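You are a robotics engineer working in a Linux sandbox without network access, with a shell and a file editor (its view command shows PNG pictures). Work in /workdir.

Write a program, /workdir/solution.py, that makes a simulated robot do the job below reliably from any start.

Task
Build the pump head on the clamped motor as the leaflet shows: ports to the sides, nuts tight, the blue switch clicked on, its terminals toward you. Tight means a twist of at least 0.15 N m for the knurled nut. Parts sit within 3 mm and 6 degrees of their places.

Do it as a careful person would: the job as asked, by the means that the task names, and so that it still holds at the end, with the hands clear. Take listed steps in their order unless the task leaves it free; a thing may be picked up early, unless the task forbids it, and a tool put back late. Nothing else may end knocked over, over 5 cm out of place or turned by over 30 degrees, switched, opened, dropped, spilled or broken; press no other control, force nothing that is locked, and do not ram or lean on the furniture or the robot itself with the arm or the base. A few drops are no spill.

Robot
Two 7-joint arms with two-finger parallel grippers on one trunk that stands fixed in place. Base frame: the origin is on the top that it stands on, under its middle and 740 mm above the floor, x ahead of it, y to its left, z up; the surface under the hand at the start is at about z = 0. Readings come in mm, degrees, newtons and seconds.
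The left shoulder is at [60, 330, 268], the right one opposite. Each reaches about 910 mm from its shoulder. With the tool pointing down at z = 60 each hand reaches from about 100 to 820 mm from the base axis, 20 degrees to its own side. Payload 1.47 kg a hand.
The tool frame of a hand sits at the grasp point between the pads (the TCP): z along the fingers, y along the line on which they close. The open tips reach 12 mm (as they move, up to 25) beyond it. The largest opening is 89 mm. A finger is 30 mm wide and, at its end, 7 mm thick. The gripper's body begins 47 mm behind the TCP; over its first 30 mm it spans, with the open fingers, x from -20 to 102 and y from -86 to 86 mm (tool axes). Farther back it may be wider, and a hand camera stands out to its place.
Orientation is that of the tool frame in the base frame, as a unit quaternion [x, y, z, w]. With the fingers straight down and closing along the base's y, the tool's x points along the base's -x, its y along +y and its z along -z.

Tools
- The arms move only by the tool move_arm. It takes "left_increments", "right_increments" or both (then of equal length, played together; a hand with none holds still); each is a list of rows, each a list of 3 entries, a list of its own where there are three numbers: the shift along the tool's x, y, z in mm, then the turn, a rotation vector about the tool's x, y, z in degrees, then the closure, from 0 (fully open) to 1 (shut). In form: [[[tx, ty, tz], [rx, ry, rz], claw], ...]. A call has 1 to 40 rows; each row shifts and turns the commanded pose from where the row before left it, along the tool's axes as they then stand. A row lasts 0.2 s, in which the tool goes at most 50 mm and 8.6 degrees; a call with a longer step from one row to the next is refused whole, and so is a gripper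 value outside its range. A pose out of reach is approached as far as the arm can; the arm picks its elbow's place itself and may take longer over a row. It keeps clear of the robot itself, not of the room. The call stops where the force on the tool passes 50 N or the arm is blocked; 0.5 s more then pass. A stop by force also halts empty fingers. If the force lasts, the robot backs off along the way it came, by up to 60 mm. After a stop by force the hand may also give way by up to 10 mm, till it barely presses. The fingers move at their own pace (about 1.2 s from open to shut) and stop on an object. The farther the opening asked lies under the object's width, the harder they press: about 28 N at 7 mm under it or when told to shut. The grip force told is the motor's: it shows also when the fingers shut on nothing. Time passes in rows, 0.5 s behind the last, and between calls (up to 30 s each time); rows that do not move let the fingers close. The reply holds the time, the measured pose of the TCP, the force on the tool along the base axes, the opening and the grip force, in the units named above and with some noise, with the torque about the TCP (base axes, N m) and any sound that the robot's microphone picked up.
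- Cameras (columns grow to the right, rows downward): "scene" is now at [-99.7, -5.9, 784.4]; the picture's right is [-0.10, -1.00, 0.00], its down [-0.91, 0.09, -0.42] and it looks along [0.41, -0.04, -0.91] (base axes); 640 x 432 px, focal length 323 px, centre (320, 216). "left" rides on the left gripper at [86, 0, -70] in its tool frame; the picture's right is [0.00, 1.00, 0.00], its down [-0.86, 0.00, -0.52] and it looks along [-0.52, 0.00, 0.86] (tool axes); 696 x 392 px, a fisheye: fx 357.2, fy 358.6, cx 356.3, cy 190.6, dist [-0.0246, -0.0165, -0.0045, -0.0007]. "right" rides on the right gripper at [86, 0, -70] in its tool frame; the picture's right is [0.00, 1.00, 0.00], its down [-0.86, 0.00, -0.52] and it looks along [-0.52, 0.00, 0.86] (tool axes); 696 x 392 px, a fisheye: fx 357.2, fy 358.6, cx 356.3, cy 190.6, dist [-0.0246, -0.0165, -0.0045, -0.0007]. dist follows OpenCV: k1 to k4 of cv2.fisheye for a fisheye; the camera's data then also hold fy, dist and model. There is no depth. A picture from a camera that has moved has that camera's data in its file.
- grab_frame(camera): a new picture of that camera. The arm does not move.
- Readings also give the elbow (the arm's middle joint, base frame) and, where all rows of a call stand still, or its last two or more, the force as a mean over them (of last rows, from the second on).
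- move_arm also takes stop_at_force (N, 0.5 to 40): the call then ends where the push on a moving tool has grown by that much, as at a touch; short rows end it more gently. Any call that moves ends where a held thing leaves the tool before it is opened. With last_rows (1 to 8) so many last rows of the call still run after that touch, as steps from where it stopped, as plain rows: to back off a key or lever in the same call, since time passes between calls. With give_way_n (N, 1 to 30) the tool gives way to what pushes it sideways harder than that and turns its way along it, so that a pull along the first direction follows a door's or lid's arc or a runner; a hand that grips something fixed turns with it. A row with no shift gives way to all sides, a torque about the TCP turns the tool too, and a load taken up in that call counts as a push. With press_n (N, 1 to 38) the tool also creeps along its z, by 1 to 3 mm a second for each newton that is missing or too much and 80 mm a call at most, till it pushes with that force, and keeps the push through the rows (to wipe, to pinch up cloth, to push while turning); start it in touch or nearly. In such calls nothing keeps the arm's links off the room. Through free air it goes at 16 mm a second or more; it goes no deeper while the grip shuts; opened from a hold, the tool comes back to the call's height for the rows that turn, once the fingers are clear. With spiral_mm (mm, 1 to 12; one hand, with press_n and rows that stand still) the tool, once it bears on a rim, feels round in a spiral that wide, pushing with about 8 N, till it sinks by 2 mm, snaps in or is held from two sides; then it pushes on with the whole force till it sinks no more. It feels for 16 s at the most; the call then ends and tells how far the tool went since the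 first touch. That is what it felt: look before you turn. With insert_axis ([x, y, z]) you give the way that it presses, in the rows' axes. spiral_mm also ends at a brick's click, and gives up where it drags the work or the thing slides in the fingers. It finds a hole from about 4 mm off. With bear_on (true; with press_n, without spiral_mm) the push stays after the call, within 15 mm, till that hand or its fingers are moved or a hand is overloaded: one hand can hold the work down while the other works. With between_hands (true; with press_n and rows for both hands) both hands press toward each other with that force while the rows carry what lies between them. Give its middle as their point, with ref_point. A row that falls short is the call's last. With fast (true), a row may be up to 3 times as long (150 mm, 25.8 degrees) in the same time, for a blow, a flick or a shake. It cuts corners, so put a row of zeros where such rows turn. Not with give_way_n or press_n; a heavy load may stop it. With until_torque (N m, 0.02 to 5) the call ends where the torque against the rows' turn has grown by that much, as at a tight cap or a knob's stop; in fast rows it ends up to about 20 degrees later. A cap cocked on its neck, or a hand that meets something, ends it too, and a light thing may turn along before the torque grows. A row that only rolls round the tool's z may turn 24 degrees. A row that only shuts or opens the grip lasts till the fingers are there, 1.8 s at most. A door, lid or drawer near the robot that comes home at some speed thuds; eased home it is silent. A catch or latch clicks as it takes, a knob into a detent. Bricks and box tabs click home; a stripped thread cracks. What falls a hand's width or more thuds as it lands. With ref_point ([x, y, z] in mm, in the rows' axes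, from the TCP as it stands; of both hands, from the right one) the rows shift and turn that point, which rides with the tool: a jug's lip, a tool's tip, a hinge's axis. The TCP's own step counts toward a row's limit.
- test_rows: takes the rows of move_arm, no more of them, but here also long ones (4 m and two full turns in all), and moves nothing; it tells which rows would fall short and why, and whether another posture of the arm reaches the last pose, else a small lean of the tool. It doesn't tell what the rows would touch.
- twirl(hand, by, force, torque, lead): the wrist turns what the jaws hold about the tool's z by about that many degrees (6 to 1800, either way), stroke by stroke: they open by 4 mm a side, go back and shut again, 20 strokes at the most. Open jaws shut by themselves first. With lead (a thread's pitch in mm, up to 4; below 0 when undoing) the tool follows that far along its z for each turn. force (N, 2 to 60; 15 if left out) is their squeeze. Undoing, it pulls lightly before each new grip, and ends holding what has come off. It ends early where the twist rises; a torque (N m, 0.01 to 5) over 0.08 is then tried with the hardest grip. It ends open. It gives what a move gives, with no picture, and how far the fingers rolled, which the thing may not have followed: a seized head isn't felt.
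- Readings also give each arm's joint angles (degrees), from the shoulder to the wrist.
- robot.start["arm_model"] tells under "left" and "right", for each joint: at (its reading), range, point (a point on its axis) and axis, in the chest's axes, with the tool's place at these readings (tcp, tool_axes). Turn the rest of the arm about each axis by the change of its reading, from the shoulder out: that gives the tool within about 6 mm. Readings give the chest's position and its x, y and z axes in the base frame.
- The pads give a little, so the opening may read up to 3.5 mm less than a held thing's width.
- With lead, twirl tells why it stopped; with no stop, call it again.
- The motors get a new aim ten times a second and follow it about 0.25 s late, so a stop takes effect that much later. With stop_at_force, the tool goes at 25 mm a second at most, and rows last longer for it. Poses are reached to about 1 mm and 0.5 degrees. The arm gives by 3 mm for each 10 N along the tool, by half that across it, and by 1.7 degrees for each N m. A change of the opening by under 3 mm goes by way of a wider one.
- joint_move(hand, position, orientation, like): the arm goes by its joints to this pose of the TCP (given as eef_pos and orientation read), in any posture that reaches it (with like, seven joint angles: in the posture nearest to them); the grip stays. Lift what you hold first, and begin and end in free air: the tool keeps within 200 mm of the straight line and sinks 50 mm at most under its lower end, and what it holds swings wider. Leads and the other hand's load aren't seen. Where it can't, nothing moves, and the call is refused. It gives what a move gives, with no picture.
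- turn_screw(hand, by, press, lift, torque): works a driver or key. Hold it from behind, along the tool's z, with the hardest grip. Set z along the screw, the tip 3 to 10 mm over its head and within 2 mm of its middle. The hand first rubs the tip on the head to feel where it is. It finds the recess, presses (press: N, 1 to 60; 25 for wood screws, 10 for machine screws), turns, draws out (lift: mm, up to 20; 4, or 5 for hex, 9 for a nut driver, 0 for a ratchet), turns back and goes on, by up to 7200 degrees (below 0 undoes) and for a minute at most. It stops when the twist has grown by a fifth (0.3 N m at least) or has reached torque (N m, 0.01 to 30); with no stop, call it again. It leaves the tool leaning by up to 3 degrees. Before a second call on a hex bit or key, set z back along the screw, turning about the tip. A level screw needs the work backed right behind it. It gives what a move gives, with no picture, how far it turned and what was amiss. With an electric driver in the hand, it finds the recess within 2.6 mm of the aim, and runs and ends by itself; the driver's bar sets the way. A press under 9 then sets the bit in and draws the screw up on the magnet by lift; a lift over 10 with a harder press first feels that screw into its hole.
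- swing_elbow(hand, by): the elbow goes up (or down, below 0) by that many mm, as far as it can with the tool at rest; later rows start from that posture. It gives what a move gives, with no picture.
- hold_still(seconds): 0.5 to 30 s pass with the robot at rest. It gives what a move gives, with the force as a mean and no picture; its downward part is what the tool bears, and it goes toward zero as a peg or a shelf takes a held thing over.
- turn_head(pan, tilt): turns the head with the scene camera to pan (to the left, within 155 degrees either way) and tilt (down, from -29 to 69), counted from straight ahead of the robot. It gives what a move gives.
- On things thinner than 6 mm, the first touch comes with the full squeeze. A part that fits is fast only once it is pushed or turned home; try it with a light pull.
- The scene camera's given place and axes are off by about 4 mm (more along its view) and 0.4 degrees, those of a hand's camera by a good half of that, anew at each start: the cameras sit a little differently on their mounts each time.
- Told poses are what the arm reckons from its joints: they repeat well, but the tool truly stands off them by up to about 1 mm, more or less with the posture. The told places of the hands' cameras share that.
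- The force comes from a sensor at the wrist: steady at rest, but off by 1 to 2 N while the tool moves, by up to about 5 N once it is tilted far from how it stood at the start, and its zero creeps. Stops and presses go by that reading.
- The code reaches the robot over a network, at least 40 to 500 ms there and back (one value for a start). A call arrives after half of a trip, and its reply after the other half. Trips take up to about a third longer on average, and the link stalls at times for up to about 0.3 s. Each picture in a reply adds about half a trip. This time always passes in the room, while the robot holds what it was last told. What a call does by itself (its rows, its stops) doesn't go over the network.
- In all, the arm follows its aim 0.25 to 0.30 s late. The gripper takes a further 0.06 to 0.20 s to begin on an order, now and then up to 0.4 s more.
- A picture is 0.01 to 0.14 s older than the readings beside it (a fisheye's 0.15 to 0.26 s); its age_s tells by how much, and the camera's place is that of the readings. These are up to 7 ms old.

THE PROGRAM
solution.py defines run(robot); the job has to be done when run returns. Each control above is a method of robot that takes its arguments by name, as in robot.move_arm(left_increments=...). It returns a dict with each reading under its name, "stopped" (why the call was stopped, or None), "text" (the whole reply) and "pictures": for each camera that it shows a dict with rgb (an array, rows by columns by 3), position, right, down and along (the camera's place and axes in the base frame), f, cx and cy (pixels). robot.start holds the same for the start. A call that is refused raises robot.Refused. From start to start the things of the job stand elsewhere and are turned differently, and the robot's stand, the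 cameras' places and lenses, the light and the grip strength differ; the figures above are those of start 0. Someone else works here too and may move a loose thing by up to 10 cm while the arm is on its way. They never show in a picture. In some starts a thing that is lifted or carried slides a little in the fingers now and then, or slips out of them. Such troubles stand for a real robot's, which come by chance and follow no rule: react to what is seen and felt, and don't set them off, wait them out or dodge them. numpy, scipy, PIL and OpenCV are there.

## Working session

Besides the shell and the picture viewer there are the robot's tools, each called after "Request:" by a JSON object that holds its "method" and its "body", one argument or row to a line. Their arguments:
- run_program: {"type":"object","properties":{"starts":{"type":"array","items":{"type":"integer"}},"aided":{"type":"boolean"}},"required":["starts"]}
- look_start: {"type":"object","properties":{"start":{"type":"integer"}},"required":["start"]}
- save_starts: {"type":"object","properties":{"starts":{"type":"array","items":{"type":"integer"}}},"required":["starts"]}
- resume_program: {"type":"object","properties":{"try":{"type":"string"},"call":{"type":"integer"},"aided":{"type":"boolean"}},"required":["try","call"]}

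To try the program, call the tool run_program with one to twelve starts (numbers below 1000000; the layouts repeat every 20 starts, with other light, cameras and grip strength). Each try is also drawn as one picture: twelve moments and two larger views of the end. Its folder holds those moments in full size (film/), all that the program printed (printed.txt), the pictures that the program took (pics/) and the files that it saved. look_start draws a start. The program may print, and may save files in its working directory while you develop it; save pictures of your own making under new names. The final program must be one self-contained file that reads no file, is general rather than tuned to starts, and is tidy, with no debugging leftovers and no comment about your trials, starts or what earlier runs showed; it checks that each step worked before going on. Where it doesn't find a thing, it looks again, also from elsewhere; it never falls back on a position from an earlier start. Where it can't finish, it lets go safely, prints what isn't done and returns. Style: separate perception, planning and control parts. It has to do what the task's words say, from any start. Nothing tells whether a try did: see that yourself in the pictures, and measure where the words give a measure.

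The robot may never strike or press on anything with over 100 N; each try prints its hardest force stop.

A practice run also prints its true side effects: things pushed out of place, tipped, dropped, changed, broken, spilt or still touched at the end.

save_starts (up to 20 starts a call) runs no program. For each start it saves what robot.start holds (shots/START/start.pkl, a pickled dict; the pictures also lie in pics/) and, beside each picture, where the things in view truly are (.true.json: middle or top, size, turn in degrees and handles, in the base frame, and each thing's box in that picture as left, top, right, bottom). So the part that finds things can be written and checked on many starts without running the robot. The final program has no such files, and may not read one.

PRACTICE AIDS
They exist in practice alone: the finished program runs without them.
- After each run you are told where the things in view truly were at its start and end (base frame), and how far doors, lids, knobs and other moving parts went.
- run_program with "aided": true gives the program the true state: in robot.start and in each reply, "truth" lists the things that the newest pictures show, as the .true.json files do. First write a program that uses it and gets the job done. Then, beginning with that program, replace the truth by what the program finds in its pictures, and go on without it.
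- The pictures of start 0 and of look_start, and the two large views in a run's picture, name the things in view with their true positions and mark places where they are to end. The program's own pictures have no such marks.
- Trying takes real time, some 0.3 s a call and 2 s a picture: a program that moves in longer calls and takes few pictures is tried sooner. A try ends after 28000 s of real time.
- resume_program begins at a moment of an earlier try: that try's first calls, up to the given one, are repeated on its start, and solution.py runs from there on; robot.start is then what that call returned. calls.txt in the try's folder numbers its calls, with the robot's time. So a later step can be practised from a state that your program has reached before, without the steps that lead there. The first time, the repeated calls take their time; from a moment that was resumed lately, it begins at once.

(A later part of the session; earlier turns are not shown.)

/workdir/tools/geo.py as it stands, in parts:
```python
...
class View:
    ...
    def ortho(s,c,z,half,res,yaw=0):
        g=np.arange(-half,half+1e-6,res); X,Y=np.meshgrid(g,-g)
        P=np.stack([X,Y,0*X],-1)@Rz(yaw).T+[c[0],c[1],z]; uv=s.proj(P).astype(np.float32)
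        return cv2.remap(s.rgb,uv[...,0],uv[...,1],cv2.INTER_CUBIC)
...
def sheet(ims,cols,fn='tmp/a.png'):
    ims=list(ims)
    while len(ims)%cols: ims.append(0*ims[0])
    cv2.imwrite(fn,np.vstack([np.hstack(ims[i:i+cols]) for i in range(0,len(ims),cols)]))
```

View /workdir/start0/pics/000_scene.png

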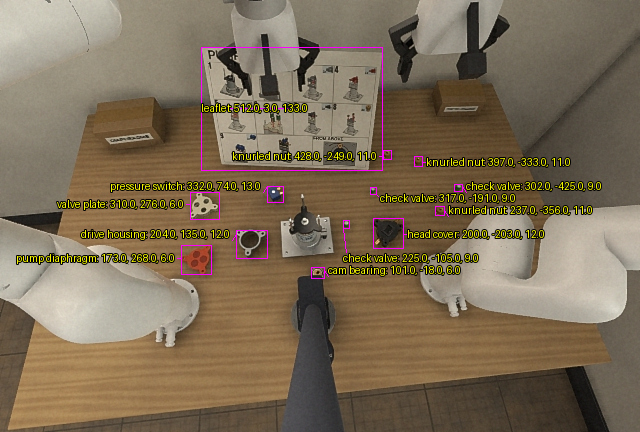

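```bash
cd /workdir && ls shots/0 shots/0/pics; python3 -c "
import json
t=json.load(open('shots/0/pics/000_scene.true.json'))
print(json.dumps(t)[:5000])
"; cat runs/013_start3/printed.txt | cut -c1-400 | tail -30; ls runs/013_start3 runs/013_start3/film
```

```text
shots/0:
pics
start.pkl

shots/0/pics:
000_left.json
000_left.png
000_left.true.json
000_right.json
000_right.png
000_right.true.json
000_scene.json
000_scene.png
000_scene.true.json
{"time_s": 0.0, "things": [{"name": "cam bearing", "centre": [101.0, -18.0, 6.0], "size": [30.0, 30.0, 12.0], "yaw": 143.0, "tilt": 0, "foot_top_z": [0.0, 12.0], "box": [311, 267, 324, 278]}, {"name": "drive housing", "centre": [204.0, 135.0, 12.0], "size": [75.0, 70.0, 24.0], "yaw": -158.0, "tilt": 0, "foot_top_z": [0.0, 24.0], "box": [236, 230, 267, 258]}, {"name": "pump diaphragm", "centre": [173.0, 268.0, 6.0], "size": [75.0, 70.0, 12.0], "yaw": -128.0, "tilt": 0, "foot_top_z": [0.0, 12.0], "box": [181, 245, 211, 274]}, {"name": "valve plate", "centre": [310.0, 276.0, 6.0], "size": [75.0, 70.0, 12.0], "yaw": 47.0, "tilt": 0, "foot_top_z": [0.0, 12.0], "box": [190, 192, 219, 219]}, {"name": "check valve", "centre": [302.0, -425.0, 9.0], "size": [14.0, 14.0, 18.0], "yaw": 67.0, "tilt": 0, "foot_top_z": [0.0, 18.0], "box": [454, 184, 462, 191]}, {"name": "check valve", "centre": [225.0, -105.0, 9.0], "size": [14.0, 14.0, 18.0], "yaw": 86.0, "tilt": 0, "foot_top_z": [0.0, 18.0], "box": [343, 220, 349, 228]}, {"name": "check valve", "centre": [317.0, -191.0, 9.0], "size": [14.0, 14.0, 18.0], "yaw": -58.0, "tilt": 0, "foot_top_z": [0.0, 18.0], "box": [370, 187, 376, 194]}, {"name": "head cover", "centre": [200.0, -203.0, 12.0], "size": [96.0, 70.0, 24.0], "yaw": -49.0, "tilt": 0, "foot_top_z": [0.0, 24.0], "box": [373, 218, 403,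 248]}, {"name": "knurled nut", "centre": [397.0, -333.0, 11.0], "size": [20.0, 20.0, 21.0], "yaw": -174.0, "tilt": 0, "foot_top_z": [0.0, 21.0], "box": [414, 156, 422, 166]}, {"name": "knurled nut", "centre": [237.0, -356.0, 11.0], "size": [20.0, 20.0, 21.0], "yaw": -78.0, "tilt": 0, "foot_top_z": [0.0, 21.0], "box": [435, 206, 444, 215]}, {"name": "knurled nut", "centre": [428.0, -249.0, 11.0], "size": [20.0, 20.0, 21.0], "yaw": -178.0, "tilt": 0, "foot_top_z": [0.0, 21.0], "box": [383, 150, 391, 159]}, {"name": "pressure switch", "centre": [332.0, 74.0, 13.0], "size": [34.0, 35.0, 26.0], "yaw": 25.0, "tilt": 0, "foot_top_z": [0.0, 26.0], "box": [267, 186, 283, 202]}, {"name": "leaflet", "centre": [512.0, 3.0, 133.0], "size": [420.0, 193.0, 265.0], "yaw": -98.0, "tilt": 0, "foot_top_z": [0.0, 265.0], "box": [201, 47, 382, 170]}]}
right_joint angles: [-29.4, -92.8, 58.1, 143.4, 65.1, 110.6, 175.3]
right_elbow: [-174.0, -147.1, 280.9]
right hand out of reach, approached as far as the arm can: row 1 (row 1: the arm would meet the robot's body; short by 15.0 mm and 0.0 degrees)
right joints allow a turn about the tool's z of: [0.0, -360.0]
chest position: [0.1, -0.1, 268.0]
chest axes: [[1.0, 0.0, 0.0], [0.0, 1.0, 0.0], [0.0, 0.0, 1.0]]
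head pan, tilt: [-6.1, 60.1]
stops so far: 2, the hardest at 56 N
at knurled nut t 614.3 pos [205.8, -53.6, 186.4] err [0. 0. 0.] [0. 0. 0.] F [-0.3, 0.1, 0.3] T [-0.01, -0.04, 0.0] gap 35.7 g 0.0 q [-29.4, -92.8, 58.1, 143.4, 65.1, 110.6, 175.3]
Traceback (most recent call last):
  File "solution.py", line 88, in run
    h = pick(a, name, xy, yaw, 19, 11, 0)
  File "solution.py", line 67, in pick
    a.go(p, claw=1, n=1); a.go(p, n=2); a.st('gripped'); shot(a, name + ' grip')
    ~~~~^^^^^^^^^^^^^^^^
  File "solution.py", line 36, in go
    return s.send(s.rows(p, R, claw, step, astep, n), **kw)
           ~~~~~~^^^^^^^^^^^^^^^^^^^^^^^^^^^^^^^^^^^^^^^^^^
  File "solution.py", line 28, in send
    rep = s.r.move_arm(**{s.side + '_increments': rows[i:i + 40]}, **kw)
Refused: row 1 steps farther than a row can; nothing moved
runs/013_start3:
calls.txt
closeups.pkl
film
film.png
pics
printed.txt
solution.py

runs/013_start3/film:
00_195s.png
01_225s.png
02_238s.png
03_264s.png
04_279s.png
05_312s.png
06_331s.png
07_370s.png
08_400s.png
09_501s.png
10_562s.png
11_615s.png
```

```bash
cd /workdir && python3 -c "
import cv2,pickle,json
im=cv2.imread('tmp/leaf.png'); print(im.shape); k=1000/im.shape[1]; cv2.imwrite('tmp/a.png',cv2.resize(im,None,fx=k,fy=k,interpolation=cv2.INTER_AREA))
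s=pickle.load(open('shots/0/start.pkl','rb')); print(s.keys()); print(json.dumps(s['arm_model']))
print({k:v for k,v in s['pictures']['left'].items() if k!='rgb'})
"
```

```text
(1260, 1920, 3)
dict_keys(['stopped', 'text', 'clock', 'left_eef_pos', 'left_orientation', 'left_contact_force', 'left_ft_torque', 'left_finger_gap', 'left_grasp_force', 'left_joint angles', 'left_elbow', 'right_eef_pos', 'right_orientation', 'right_contact_force', 'right_ft_torque', 'right_finger_gap', 'right_grasp_force', 'right_joint angles', 'right_elbow', 'chest position', 'chest axes', 'head pan, tilt', 'pictures', 'arm_model'])
{"left": {"at": [37.09, -6.75, 4.59, 107.02, 0.56, 79.71, -138.41], "range": [[-175.0, 175.0], [-116.0, 118.0], [-175.0, 175.0], [-3.0, 181.0], [-175.0, 175.0], [-95.0, 178.0], [-175.0, 175.0]], "point": [[60.0, 330.0, 0.0], [60.0, 330.0, 0.0], [32.5, 350.8, 291.0], [71.4, 316.1, 297.2], [333.5, 82.8, 312.3], [333.5, 82.8, 312.3], [390.4, 32.4, 215.3]], "axis": [[0.0, 0.0, -1.0], [0.603, 0.7977, 0.0], [0.0938, -0.0709, -0.9931], [0.6645, 0.7472, 0.0094], [-0.7364, 0.6526, 0.1785], [0.6632, 0.7484, -0.0001], [0.0, 0.0002, 1.0]], "slides": [false, false, false, false, false, false, false], "tcp": [390.4, 32.4, 65.5], "tool_axes": [[-1.0, -0.0008, 0.0], [-0.0008, 1.0, -0.0002], [0.0, -0.0002, -1.0]]}, "right": {"at": [63.2, -42.19, -23.61, 118.28, -15.91, 101.04, -137.88], "range": [[-175.0, 175.0], [-116.0, 118.0], [-175.0, 175.0], [-3.0, 181.0], [-175.0, 175.0], [-95.0, 178.0], [-175.0, 175.0]], "point": [[60.0, -330.0, 0.0], [60.0, -330.0, 0.0], [-28.7, -505.6, 217.1], [6.1, -483.3, 249.4], [259.1, -283.0, 388.0], [259.1, -283.0, 388.0], [315.4, -232.1, 290.9]], "axis": [[0.0, 0.0, 1.0], [-0.8926, 0.4509, 0.0], [-0.3028, -0.5994, 0.7409], [-0.684, 0.6781, 0.269], [0.7279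, 0.6586, 0.1909], [-0.6709, 0.7416, -0.0001], [-0.0004, -0.0006, -1.0]], "slides": [false, false, false, false, false, false, false], "tcp": [315.4, -232.2, 141.1], "tool_axes": [[-1.0, -0.0002, 0.0004], [-0.0002, 1.0, -0.0006], [-0.0004, -0.0006, -1.0]]}}
{'position': array([304.7,  32.8, 403.6]), 'right': array([-0.0029,  1.    , -0.0017]), 'down': array([0.8556, 0.0034, 0.5175]), 'along': array([ 5.175e-01,  2.000e-04, -8.556e-01]), 'f': 357.2, 'cx': 356.3, 'cy': 190.6, 'fy': 358.6, 'dist': array([-0.0246, -0.0165, -0.0045, -0.0007]), 'model': 'fisheye', 'age_s': 0.237}
```

View /workdir/tmp/a.png

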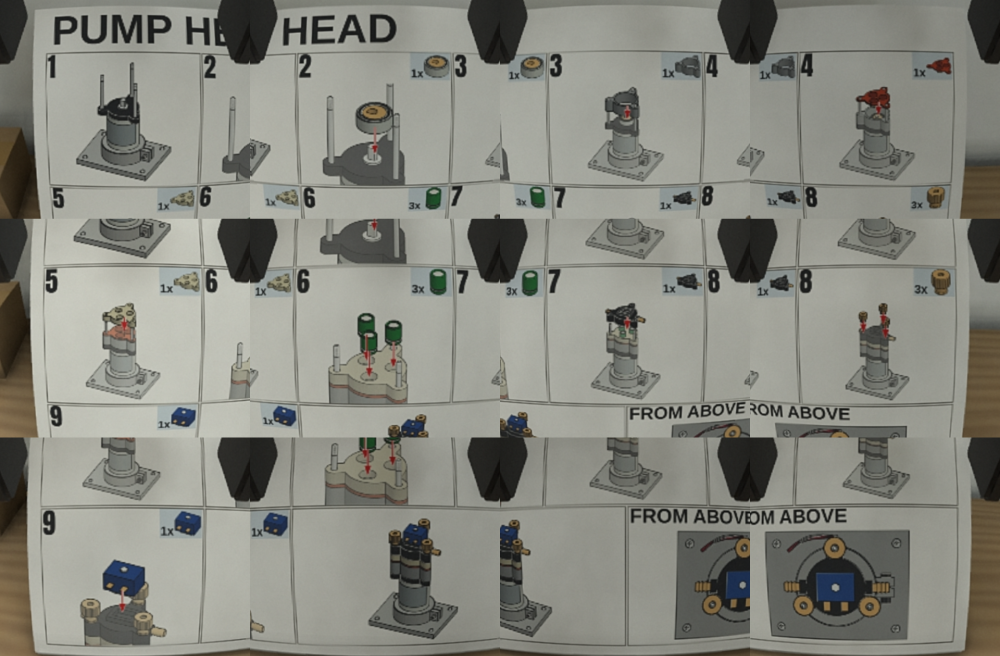

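View /workdir/tmp/a.png

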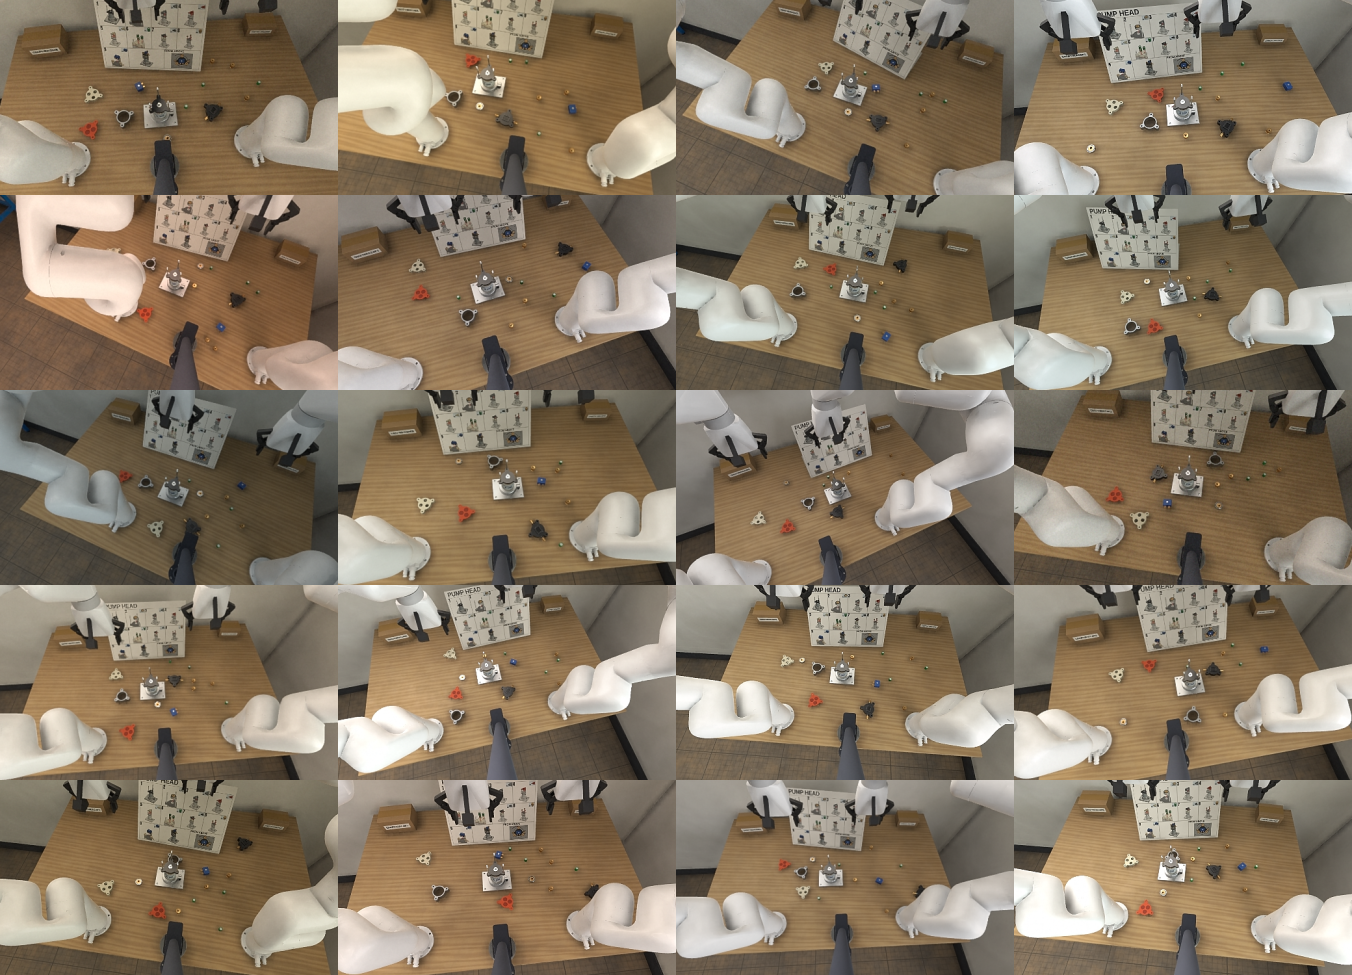

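```bash
cd /workdir && python3 -c "
import pickle,json,numpy as np,cv2
for i in range(20):
    s=pickle.load(open(f'shots/{i}/start.pkl','rb'))
    t=json.load(open(f'shots/{i}/pics/000_scene.true.json'))['things']
    lf=[(x['centre'][:2],x['yaw']) for x in t if x['name']=='leaflet']
    P=[x for x in t if x['name']!='leaflet']
    d=min(np.hypot(*(np.array(a['centre'][:2])-b['centre'][:2]))-max(a['size'][:2])/2-max(b['size'][:2])/2 for a in P for b in P if a is not b)
    print(i,np.round(s['left_eef_pos']),np.round(s['left_joint angles']),np.round(s['right_eef_pos']),np.round(s['right_joint angles']),lf,round(d),len(P))
o=pickle.load(open('runs/012_start3/closeups.pkl','rb'))
print([t for t,p,r in o])
s=pickle.load(open(f'shots/3/start.pkl','rb'))
ims=[s['pictures']['right']['rgb'],o[0][1]['rgb'],o[5][1]['rgb'],o[6][1]['rgb']]
cv2.imwrite('tmp/a.png',np.vstack([np.hstack(ims[:2]),np.hstack(ims[2:])])[...,::-1])
"
```

```text
0 [390.  32. 334.] [  37.   -7.    5.  107.    1.   80. -138.] [ 315. -232.  409.] [  63.  -42.  -24.  118.  -16.  101. -138.] [([512.0, 3.0], -98.0)] 46 12
1 [394. 393. 337.] [-56. -34.  33. 124.  18.  86. 151.] [461.  39. 348.] [  31.   14.   14.   80.   -4.   86. -135.] [([583.0, 147.0], -92.0)] 47 12
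2 [337. 199. 422.] [  73.  -37.  -29.  112.  -17.  101. -134.] [387. -62. 332.] [  36.  -11.    3.  112.    1.   80. -141.] [([600.0, 114.0], -104.0)] 33 12
3 [339. 196. 380.] [  64.  -36.  -25.  120.  -14.   93. -138.] [ 364. -143.  379.] [  58.  -24.  -20.  114.   -8.   89. -140.] [([595.0, 51.0], -87.0)] 64 12
4 [361. 359. 356.] [-51. -41.  30. 125.  19.  92. 152.] [318. -37. 415.] [  45.  -15.    3.  101.    1.   93. -132.] [([563.0, 161.0], -84.0)] 28 12
5 [318.  37. 405.] [  37.  -15.   10.  103.    3.   92. -134.] [ 319. -228.  390.] [  63.  -42.  -24.  122.  -16.   98. -138.] [([623.0, -102.0], -94.0)] 35 12
6 [402. 229. 320.] [  54.  -28.  -30.  125.  -14.   81. -150.] [456. -78. 365.] [  27.   -1.    5.   96.    0.   85. -148.] [([591.0, 130.0], -93.0)] 38 12
7 [392.  16. 400.] [  41.   -2.    2.   91.    0.   91. -137.] [ 342. -312.  368.] [  65.  -52.  -34.  124.  -27.  101. -143.] [([592.0, 71.0], -104.0)] 21 12
8 [345. 186. 349.] [  63.  -35.  -25.  125.  -14.   88. -138.] [ 361. -151.  329.] [  59.  -28.  -22.  124.  -10.   82. -139.] [([561.0, 217.0], -89.0)] 36 12
9 [383.  84. 404.] [  41.  -12.   -3.  101.   -1.   91. -142.] [ 334. -203.  424.] [  67.  -36.  -26.  112.  -15.  101. -137.] [([611.0, 28.0], -89.0)] 33 12
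10 [367. 137. 362.] [  63.  -25.  -24.  116.  -10.   86. -138.] [ 360. -155.  342.] [  58.  -28.  -21.  122.  -10.   84. -140.] [([564.0, -249.0], -88.0)] 27 12
11 [379.  97. 419.] [  38.  -13.   -1.  100.   -0.   94. -144.] [ 327. -215.  379.] [  63.  -40.  -24.  123.  -16.   95. -138.] [([600.0, 38.0], -91.0)] 50 12
12 [340. 192. 343.] [  68.  -39.  -29.  127.  -17.   88. -135.] [ 356. -163.  380.] [  62.  -29.  -23.  116.  -11.   90. -139.] [([612.0, 63.0], -90.0)] 29 12
13 [355. 165. 321.] [  44.  -28.  -12.  128.   -6.   80. -145.] [ 360. -153.  414.] [  57.  -24.  -19.  108.   -8.   95. -141.] [([599.0, -87.0], -87.0)] 21 12
14 [331. 210. 417.] [  67.  -38.  -26.  114.  -16.  100. -136.] [382. -84. 398.] [  42.  -13.   -4.  102.   -1.   90. -142.] [([592.0, 42.0], -87.0)] 27 12
15 [379.  99. 400.] [  50.  -15.  -12.  104.   -3.   91. -141.] [ 364. -286.  366.] [  74.  -49.  -39.  122.  -28.   99. -138.] [([571.0, -127.0], -88.0)] 47 12
16 [359. 292. 340.] [  63.  -47.  -35.  128.  -25.   93. -144.] [495. -24. 330.] [  15.   12.   23.   87.   -5.   82. -142.] [([579.0, 28.0], -95.0)] 44 12
17 [317.  48. 381.] [  38.  -18.    8.  110.    2.   88. -135.] [ 323. -222.  386.] [  63.  -42.  -24.  122.  -16.   97. -138.] [([611.0, -3.0], -91.0)] 42 12
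18 [341. 192. 372.] [  64.  -36.  -25.  121.  -14.   92. -138.] [ 375. -114.  337.] [  56.  -20.  -17.  118.   -6.   81. -140.] [([605.0, 59.0], -99.0)] 36 12
19 [344. 187. 410.] [  64.  -32.  -24.  113.  -13.   97. -139.] [ 371. -128.  399.] [  58.  -21.  -20.  108.   -7.   91. -140.] [([600.0, 101.0], -82.0)] 47 12
['valve plate hover', 'valve plate done', 'check valve pre', 'check valve grip', 'check valve held', 'check valve hover', 'check valve done', 'check valve pre', 'check valve grip', 'check valve held', 'check valve hover', 'check valve done', 'check valve pre', 'check valve grip', 'check valve held', 'check valve hover', 'check valve done', 'head cover pre', 'head cover grip', 'head cover held', 'head cover hover', 'head cover done']
```

View /workdir/tmp/a.png

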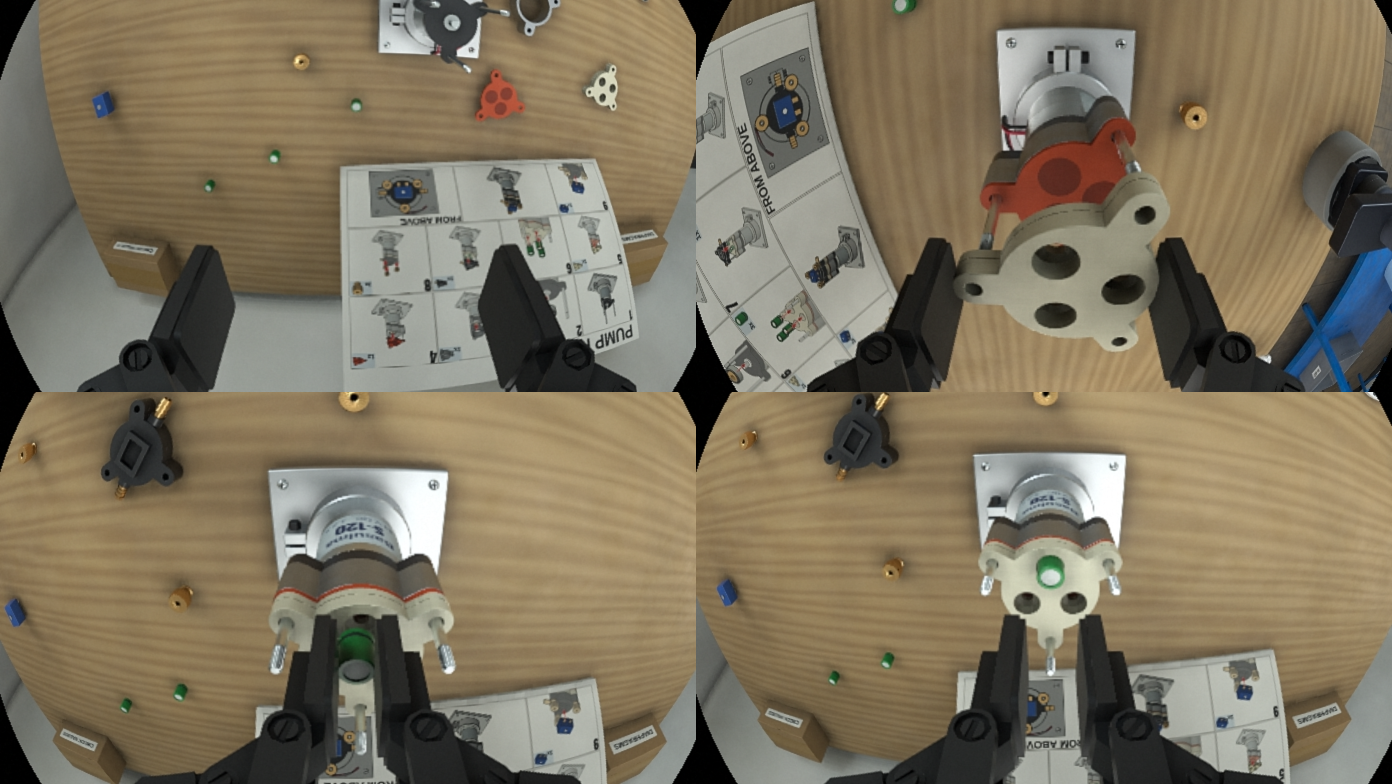

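```bash
cd /workdir && cat > tmp/w.py <<'E'
import sys; sys.path.insert(0,'tools')
from geo import *
ims=[]
for i in (4,1,13,10):
    v=View(pickle.load(open(f'shots/{i}/start.pkl','rb'))['pictures']['scene'])
    for z in (0,-740):
        im=v.ortho((200,0),z,1300,8,yaw=-90)[...,::-1].copy()
        for y in range(-1200,1201,200):
            u=int((1300-y)/8); cv2.line(im,(u,0),(u,325),(0,255,255) if y%600==0 else (0,140,140),1)
        for x in (-200,0,800):
            u=int((1300+200-x)/8); cv2.line(im,(0,u),(325,u),(255,255,0),1)
        ims.append(im)
sheet(ims,4)
E
python3 tmp/w.py
```

```text
(no output)
```

View /workdir/tmp/a.png

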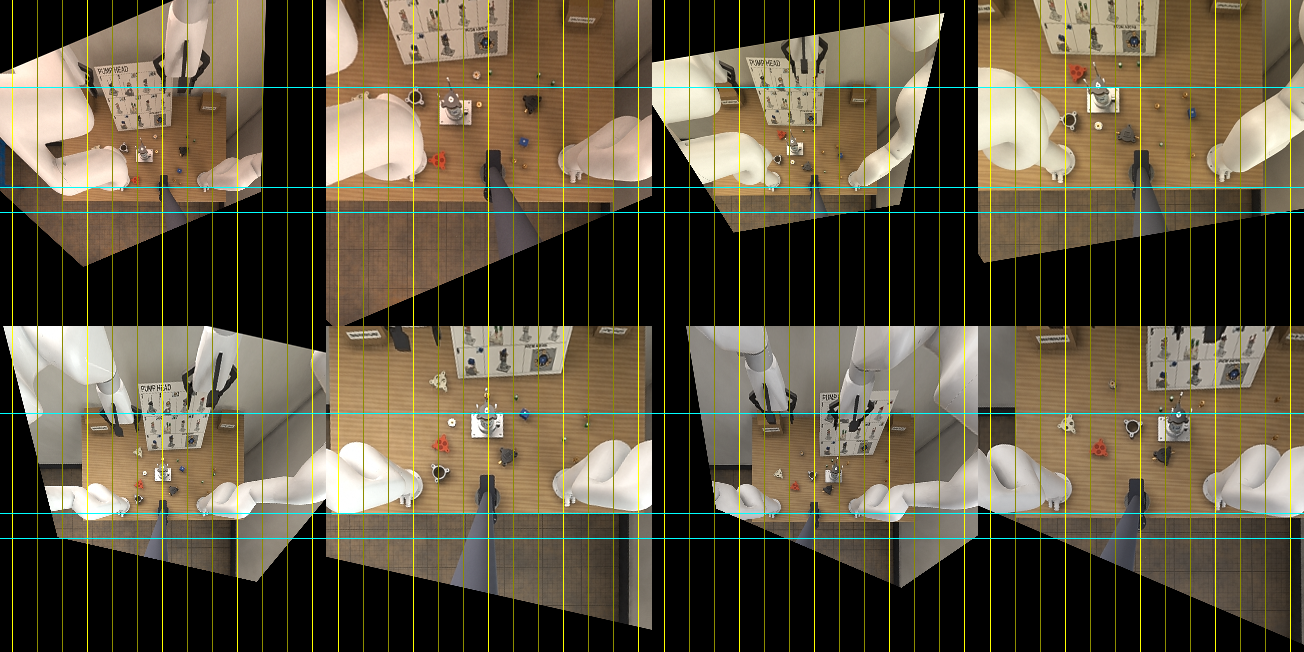

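```bash
cd /workdir
cat > exp/lib2.py <<'E'
import numpy as np, cv2, pickle, json, time
from scipy.spatial.transform import Rotation
def turn(v): return Rotation.from_rotvec(v, degrees=True).as_matrix()
def rotvec(R): return Rotation.from_matrix(R).as_rotvec(degrees=True)
def rot_z(a): return turn([0, 0, a])
def rot_y(a): return turn([0, a, 0])
def wrap(a, period=360): return (a + period / 2) % period - period / 2
def unit(a): return rot_z(a)[:, 0]
def angle_of(v): return np.degrees(np.arctan2(v[1], v[0]))
FLIP = np.diag([1., -1, -1])
def hand_rotation(heading, lean=0): return rot_z(heading) @ rot_y(-lean) @ FLIP
def swing_heading(R):
    z = R[:, 2]; axis = np.cross([0, 0, -1], z); s = np.linalg.norm(axis)
    swing = axis / max(s, 1e-9) * np.degrees(np.arctan2(s, -z[2]))
    return swing, angle_of((turn(-swing) @ R)[:, 0])
def reach(g): return 25.2 - 55 + np.sqrt(55 ** 2 - ((g - 18) / 2) ** 2)
def cl(g): return float(np.clip(1 - g / 88.7, 0, 1))
CAMP = np.array([86., 0, -70]); CAMA = np.array([-0.5175, 0, 0.8556])
OUT = []
def extra(rep):
    std = ('clock', 'chest', 'head pan')
    return [l for l in rep['text'].split('\n') if not l.startswith(std) and not l.startswith(('left_', 'right_')) and 'joints allow' not in l]
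def thing(rep, name):
    t = rep['truth']
    t = t['things'] if isinstance(t, dict) else t
    return [x for x in t if x['name'] == name]
class Arm:
    def __init__(s, robot, side):
        s.r = robot; s.side = side; s.sign = 1 if side == 'left' else -1; s.base = np.array([60., 330 * s.sign, 0]); s.claw = 0.0; s.last = robot.start; s.sync(robot.start)
    def sync(s, rep):
        s.last = rep; s.p = np.array(rep[s.side + '_eef_pos'], float); s.R = Rotation.from_quat(rep[s.side + '_orientation']).as_matrix()
    def polar(s, p, R):
        d = p - s.base; b = angle_of(d); sw, h = swing_heading(R)
        return np.r_[np.hypot(*d[:2]), b, p[2], wrap(h - b), sw]
    def unpolar(s, c):
        return s.base + c[0] * unit(c[1]) + [0, 0, c[2]], turn(c[4:]) @ hand_rotation(c[1] + c[3])
    def arc(s, p, R, claw=None):
        a, b = s.polar(s.p, s.R), s.polar(np.array(p, float), R); d = b - a
        n = int(np.ceil(max(np.linalg.norm([d[0], d[2], np.radians(d[1]) * max(a[0], b[0])]) / 46, (abs(d[1] + d[3]) + np.linalg.norm(d[4:])) / 8.2, 1)))
        rows = []
        for k in range(1, n + 1): rows += s.rows(*s.unpolar(a + d * k / n), claw=claw, n=1)
        return s.send(rows)
    def rows(s, p, R=None, claw=None, step=45, astep=8, n=None):
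        R = s.R if R is None else R
        claw = s.claw if claw is None else claw
        p = np.array(p, float)
        rv = rotvec(s.R.T @ R)
        n = n or int(max(1, np.ceil(np.linalg.norm(p - s.p) / step), np.ceil(np.linalg.norm(rv) / astep)))
        out = []; Rk = s.R; d = (p - s.p) / n; dR = turn(rv / n)
        for k in range(n):
            out.append([(Rk.T @ d).tolist(), (rv / n).tolist(), float(claw)]); Rk = Rk @ dR
        s.p = p; s.R = R; s.claw = claw
        return out
    def send(s, rows, **kw):
        for i in range(0, len(rows), 40):
            rep = s.r.move_arm(**{s.side + '_increments': rows[i:i + 40]}, **kw)
            s.last = rep
            if rep['stopped'] or 'out of reach' in rep['text']:
                print('STOPPED', extra(rep)); s.sync(rep); break
        return rep
    def go(s, p, R=None, claw=None, step=45, astep=8, n=None, **kw):
        return s.send(s.rows(p, R, claw, step, astep, n), **kw)
    def st(s, tag='', rep=None):
        r = rep or s.last; k = s.side + '_'
        Rm = Rotation.from_quat(r[k + 'orientation']).as_matrix()
        print(tag, 't', r['clock'], 'real', round(time.time() - T0), 'pos', r[k + 'eef_pos'], 'err', np.round(np.array(r[k + 'eef_pos']) - s.p, 1), np.round(rotvec(Rm @ s.R.T), 2), 'F', r[k + 'contact_force'], 'gap', r[k + 'finger_gap'], 'g', r[k + 'grasp_force'], 'q', r[k + 'joint angles'])
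    def home(s, b=20):
        b *= s.sign
        p = s.base + 290 * unit(b) + [0, 0, 320]
        rep = s.r.joint_move(hand=s.side, position=p.tolist(), orientation=Rotation.from_matrix(hand_rotation(b)).as_quat().tolist(), like=[-s.sign * b, -30, 0, 125, 0, 85, 0])
        s.sync(rep); s.st('home'); print(extra(rep))
    def shot(a, tag, cam=None):
        rep = a.r.grab_frame(camera=cam or a.side)
        OUT.append((tag, rep['pictures'][cam or a.side], dict({k: v for k, v in a.last.items() if k not in ('pictures', 'truth')}, truth=rep.get('truth'), side=a.side)))
        return rep
T0 = time.time()
E
cat > exp/e10.py <<'E'
def run(robot):
    try: main(robot)
    finally: pickle.dump(OUT, open('closeups.pkl', 'wb')); print('real', time.time() - T0, 'from', T0)
def main(robot):
    L = Arm(robot, 'left'); Rr = Arm(robot, 'right')
    for a in (L, Rr): a.home()
    L.shot('scene', 'scene')
    for a in (L, Rr):
        for y, lean in ((430, 31), (430, 0), (140, 0), (140, 31)):
            R = hand_rotation(0, lean); c = np.array([330 if lean == 0 else 320, y * a.sign, 370.])
            a.arc(c - R @ CAMP, R); a.go(a.p, n=1); a.shot('survey'); a.st('survey')
        a.home()
    rep = L.shot('scene', 'scene')
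    sw, cv = thing(rep, 'pressure switch'), thing(rep, 'head cover')
    if not sw or not cv: return
    sw, cv = sw[0], cv[0]; a = Rr
    ps = np.array(sw['centre']) + 4.5 * unit(sw['yaw'] + 90); pc = np.array(cv['centre']) - 7.75 * unit(cv['yaw'] + 90)
    if not all(200 < np.hypot(*(p - a.base)[:2]) and 150 < p[0] < 400 and p[1] < -120 for p in (ps, pc)): return
    print(sw, cv)
    h = 13 + reach(25)
    for k in (0, 180):
        if abs(wrap(sw['yaw'] + k - angle_of(ps - a.base))) < 160 and abs(wrap(cv['yaw'] + k - angle_of(pc - a.base))) < 160: break
    R = hand_rotation(sw['yaw'] + k)
    a.arc([*ps[:2], 240], R, claw=cl(56)); a.go([*ps[:2], h + 50]); a.go(a.p, n=1); a.shot('sw pre')
    a.go([*ps[:2], h], step=15); a.go(a.p, claw=1, n=1); a.st('grip'); a.go(a.p + [0, 0, 60]); a.go(a.p, n=1); a.shot('sw held')
    a.arc([*pc[:2], h + 60], hand_rotation(cv['yaw'] + k)); a.go([*pc[:2], h + 32]); a.go(a.p, n=1); a.shot('sw hover')
    rep = a.go([*pc[:2], h + 8], step=3, stop_at_force=5); a.st('low'); print('bottom', a.p[2] - h)
    if a.p[2] - h > 22:
        rep = a.go(a.p, n=10, press_n=10, spiral_mm=3); a.sync(rep); a.st('spiral'); print('bottom', a.p[2] - h, extra(rep))
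    for f in (12, 20, 28, 36):
        rep = a.go(a.p - [0, 0, 14], step=1, stop_at_force=f); a.st('push'); print(f, 'bottom', a.p[2] - h, extra(rep), list(rep)[-6:])
        rep = a.shot('sw pushed'); print(thing(rep, 'pressure switch'), thing(rep, 'head cover'))
    rep = a.go(a.p + [0, 0, 30], step=3); a.st('pull'); print(extra(rep))
    rep = a.shot('sw pulled'); print(thing(rep, 'pressure switch'), thing(rep, 'head cover'))
E
cat exp/lib2.py exp/e10.py > solution.py
```

```text
(no output)
```

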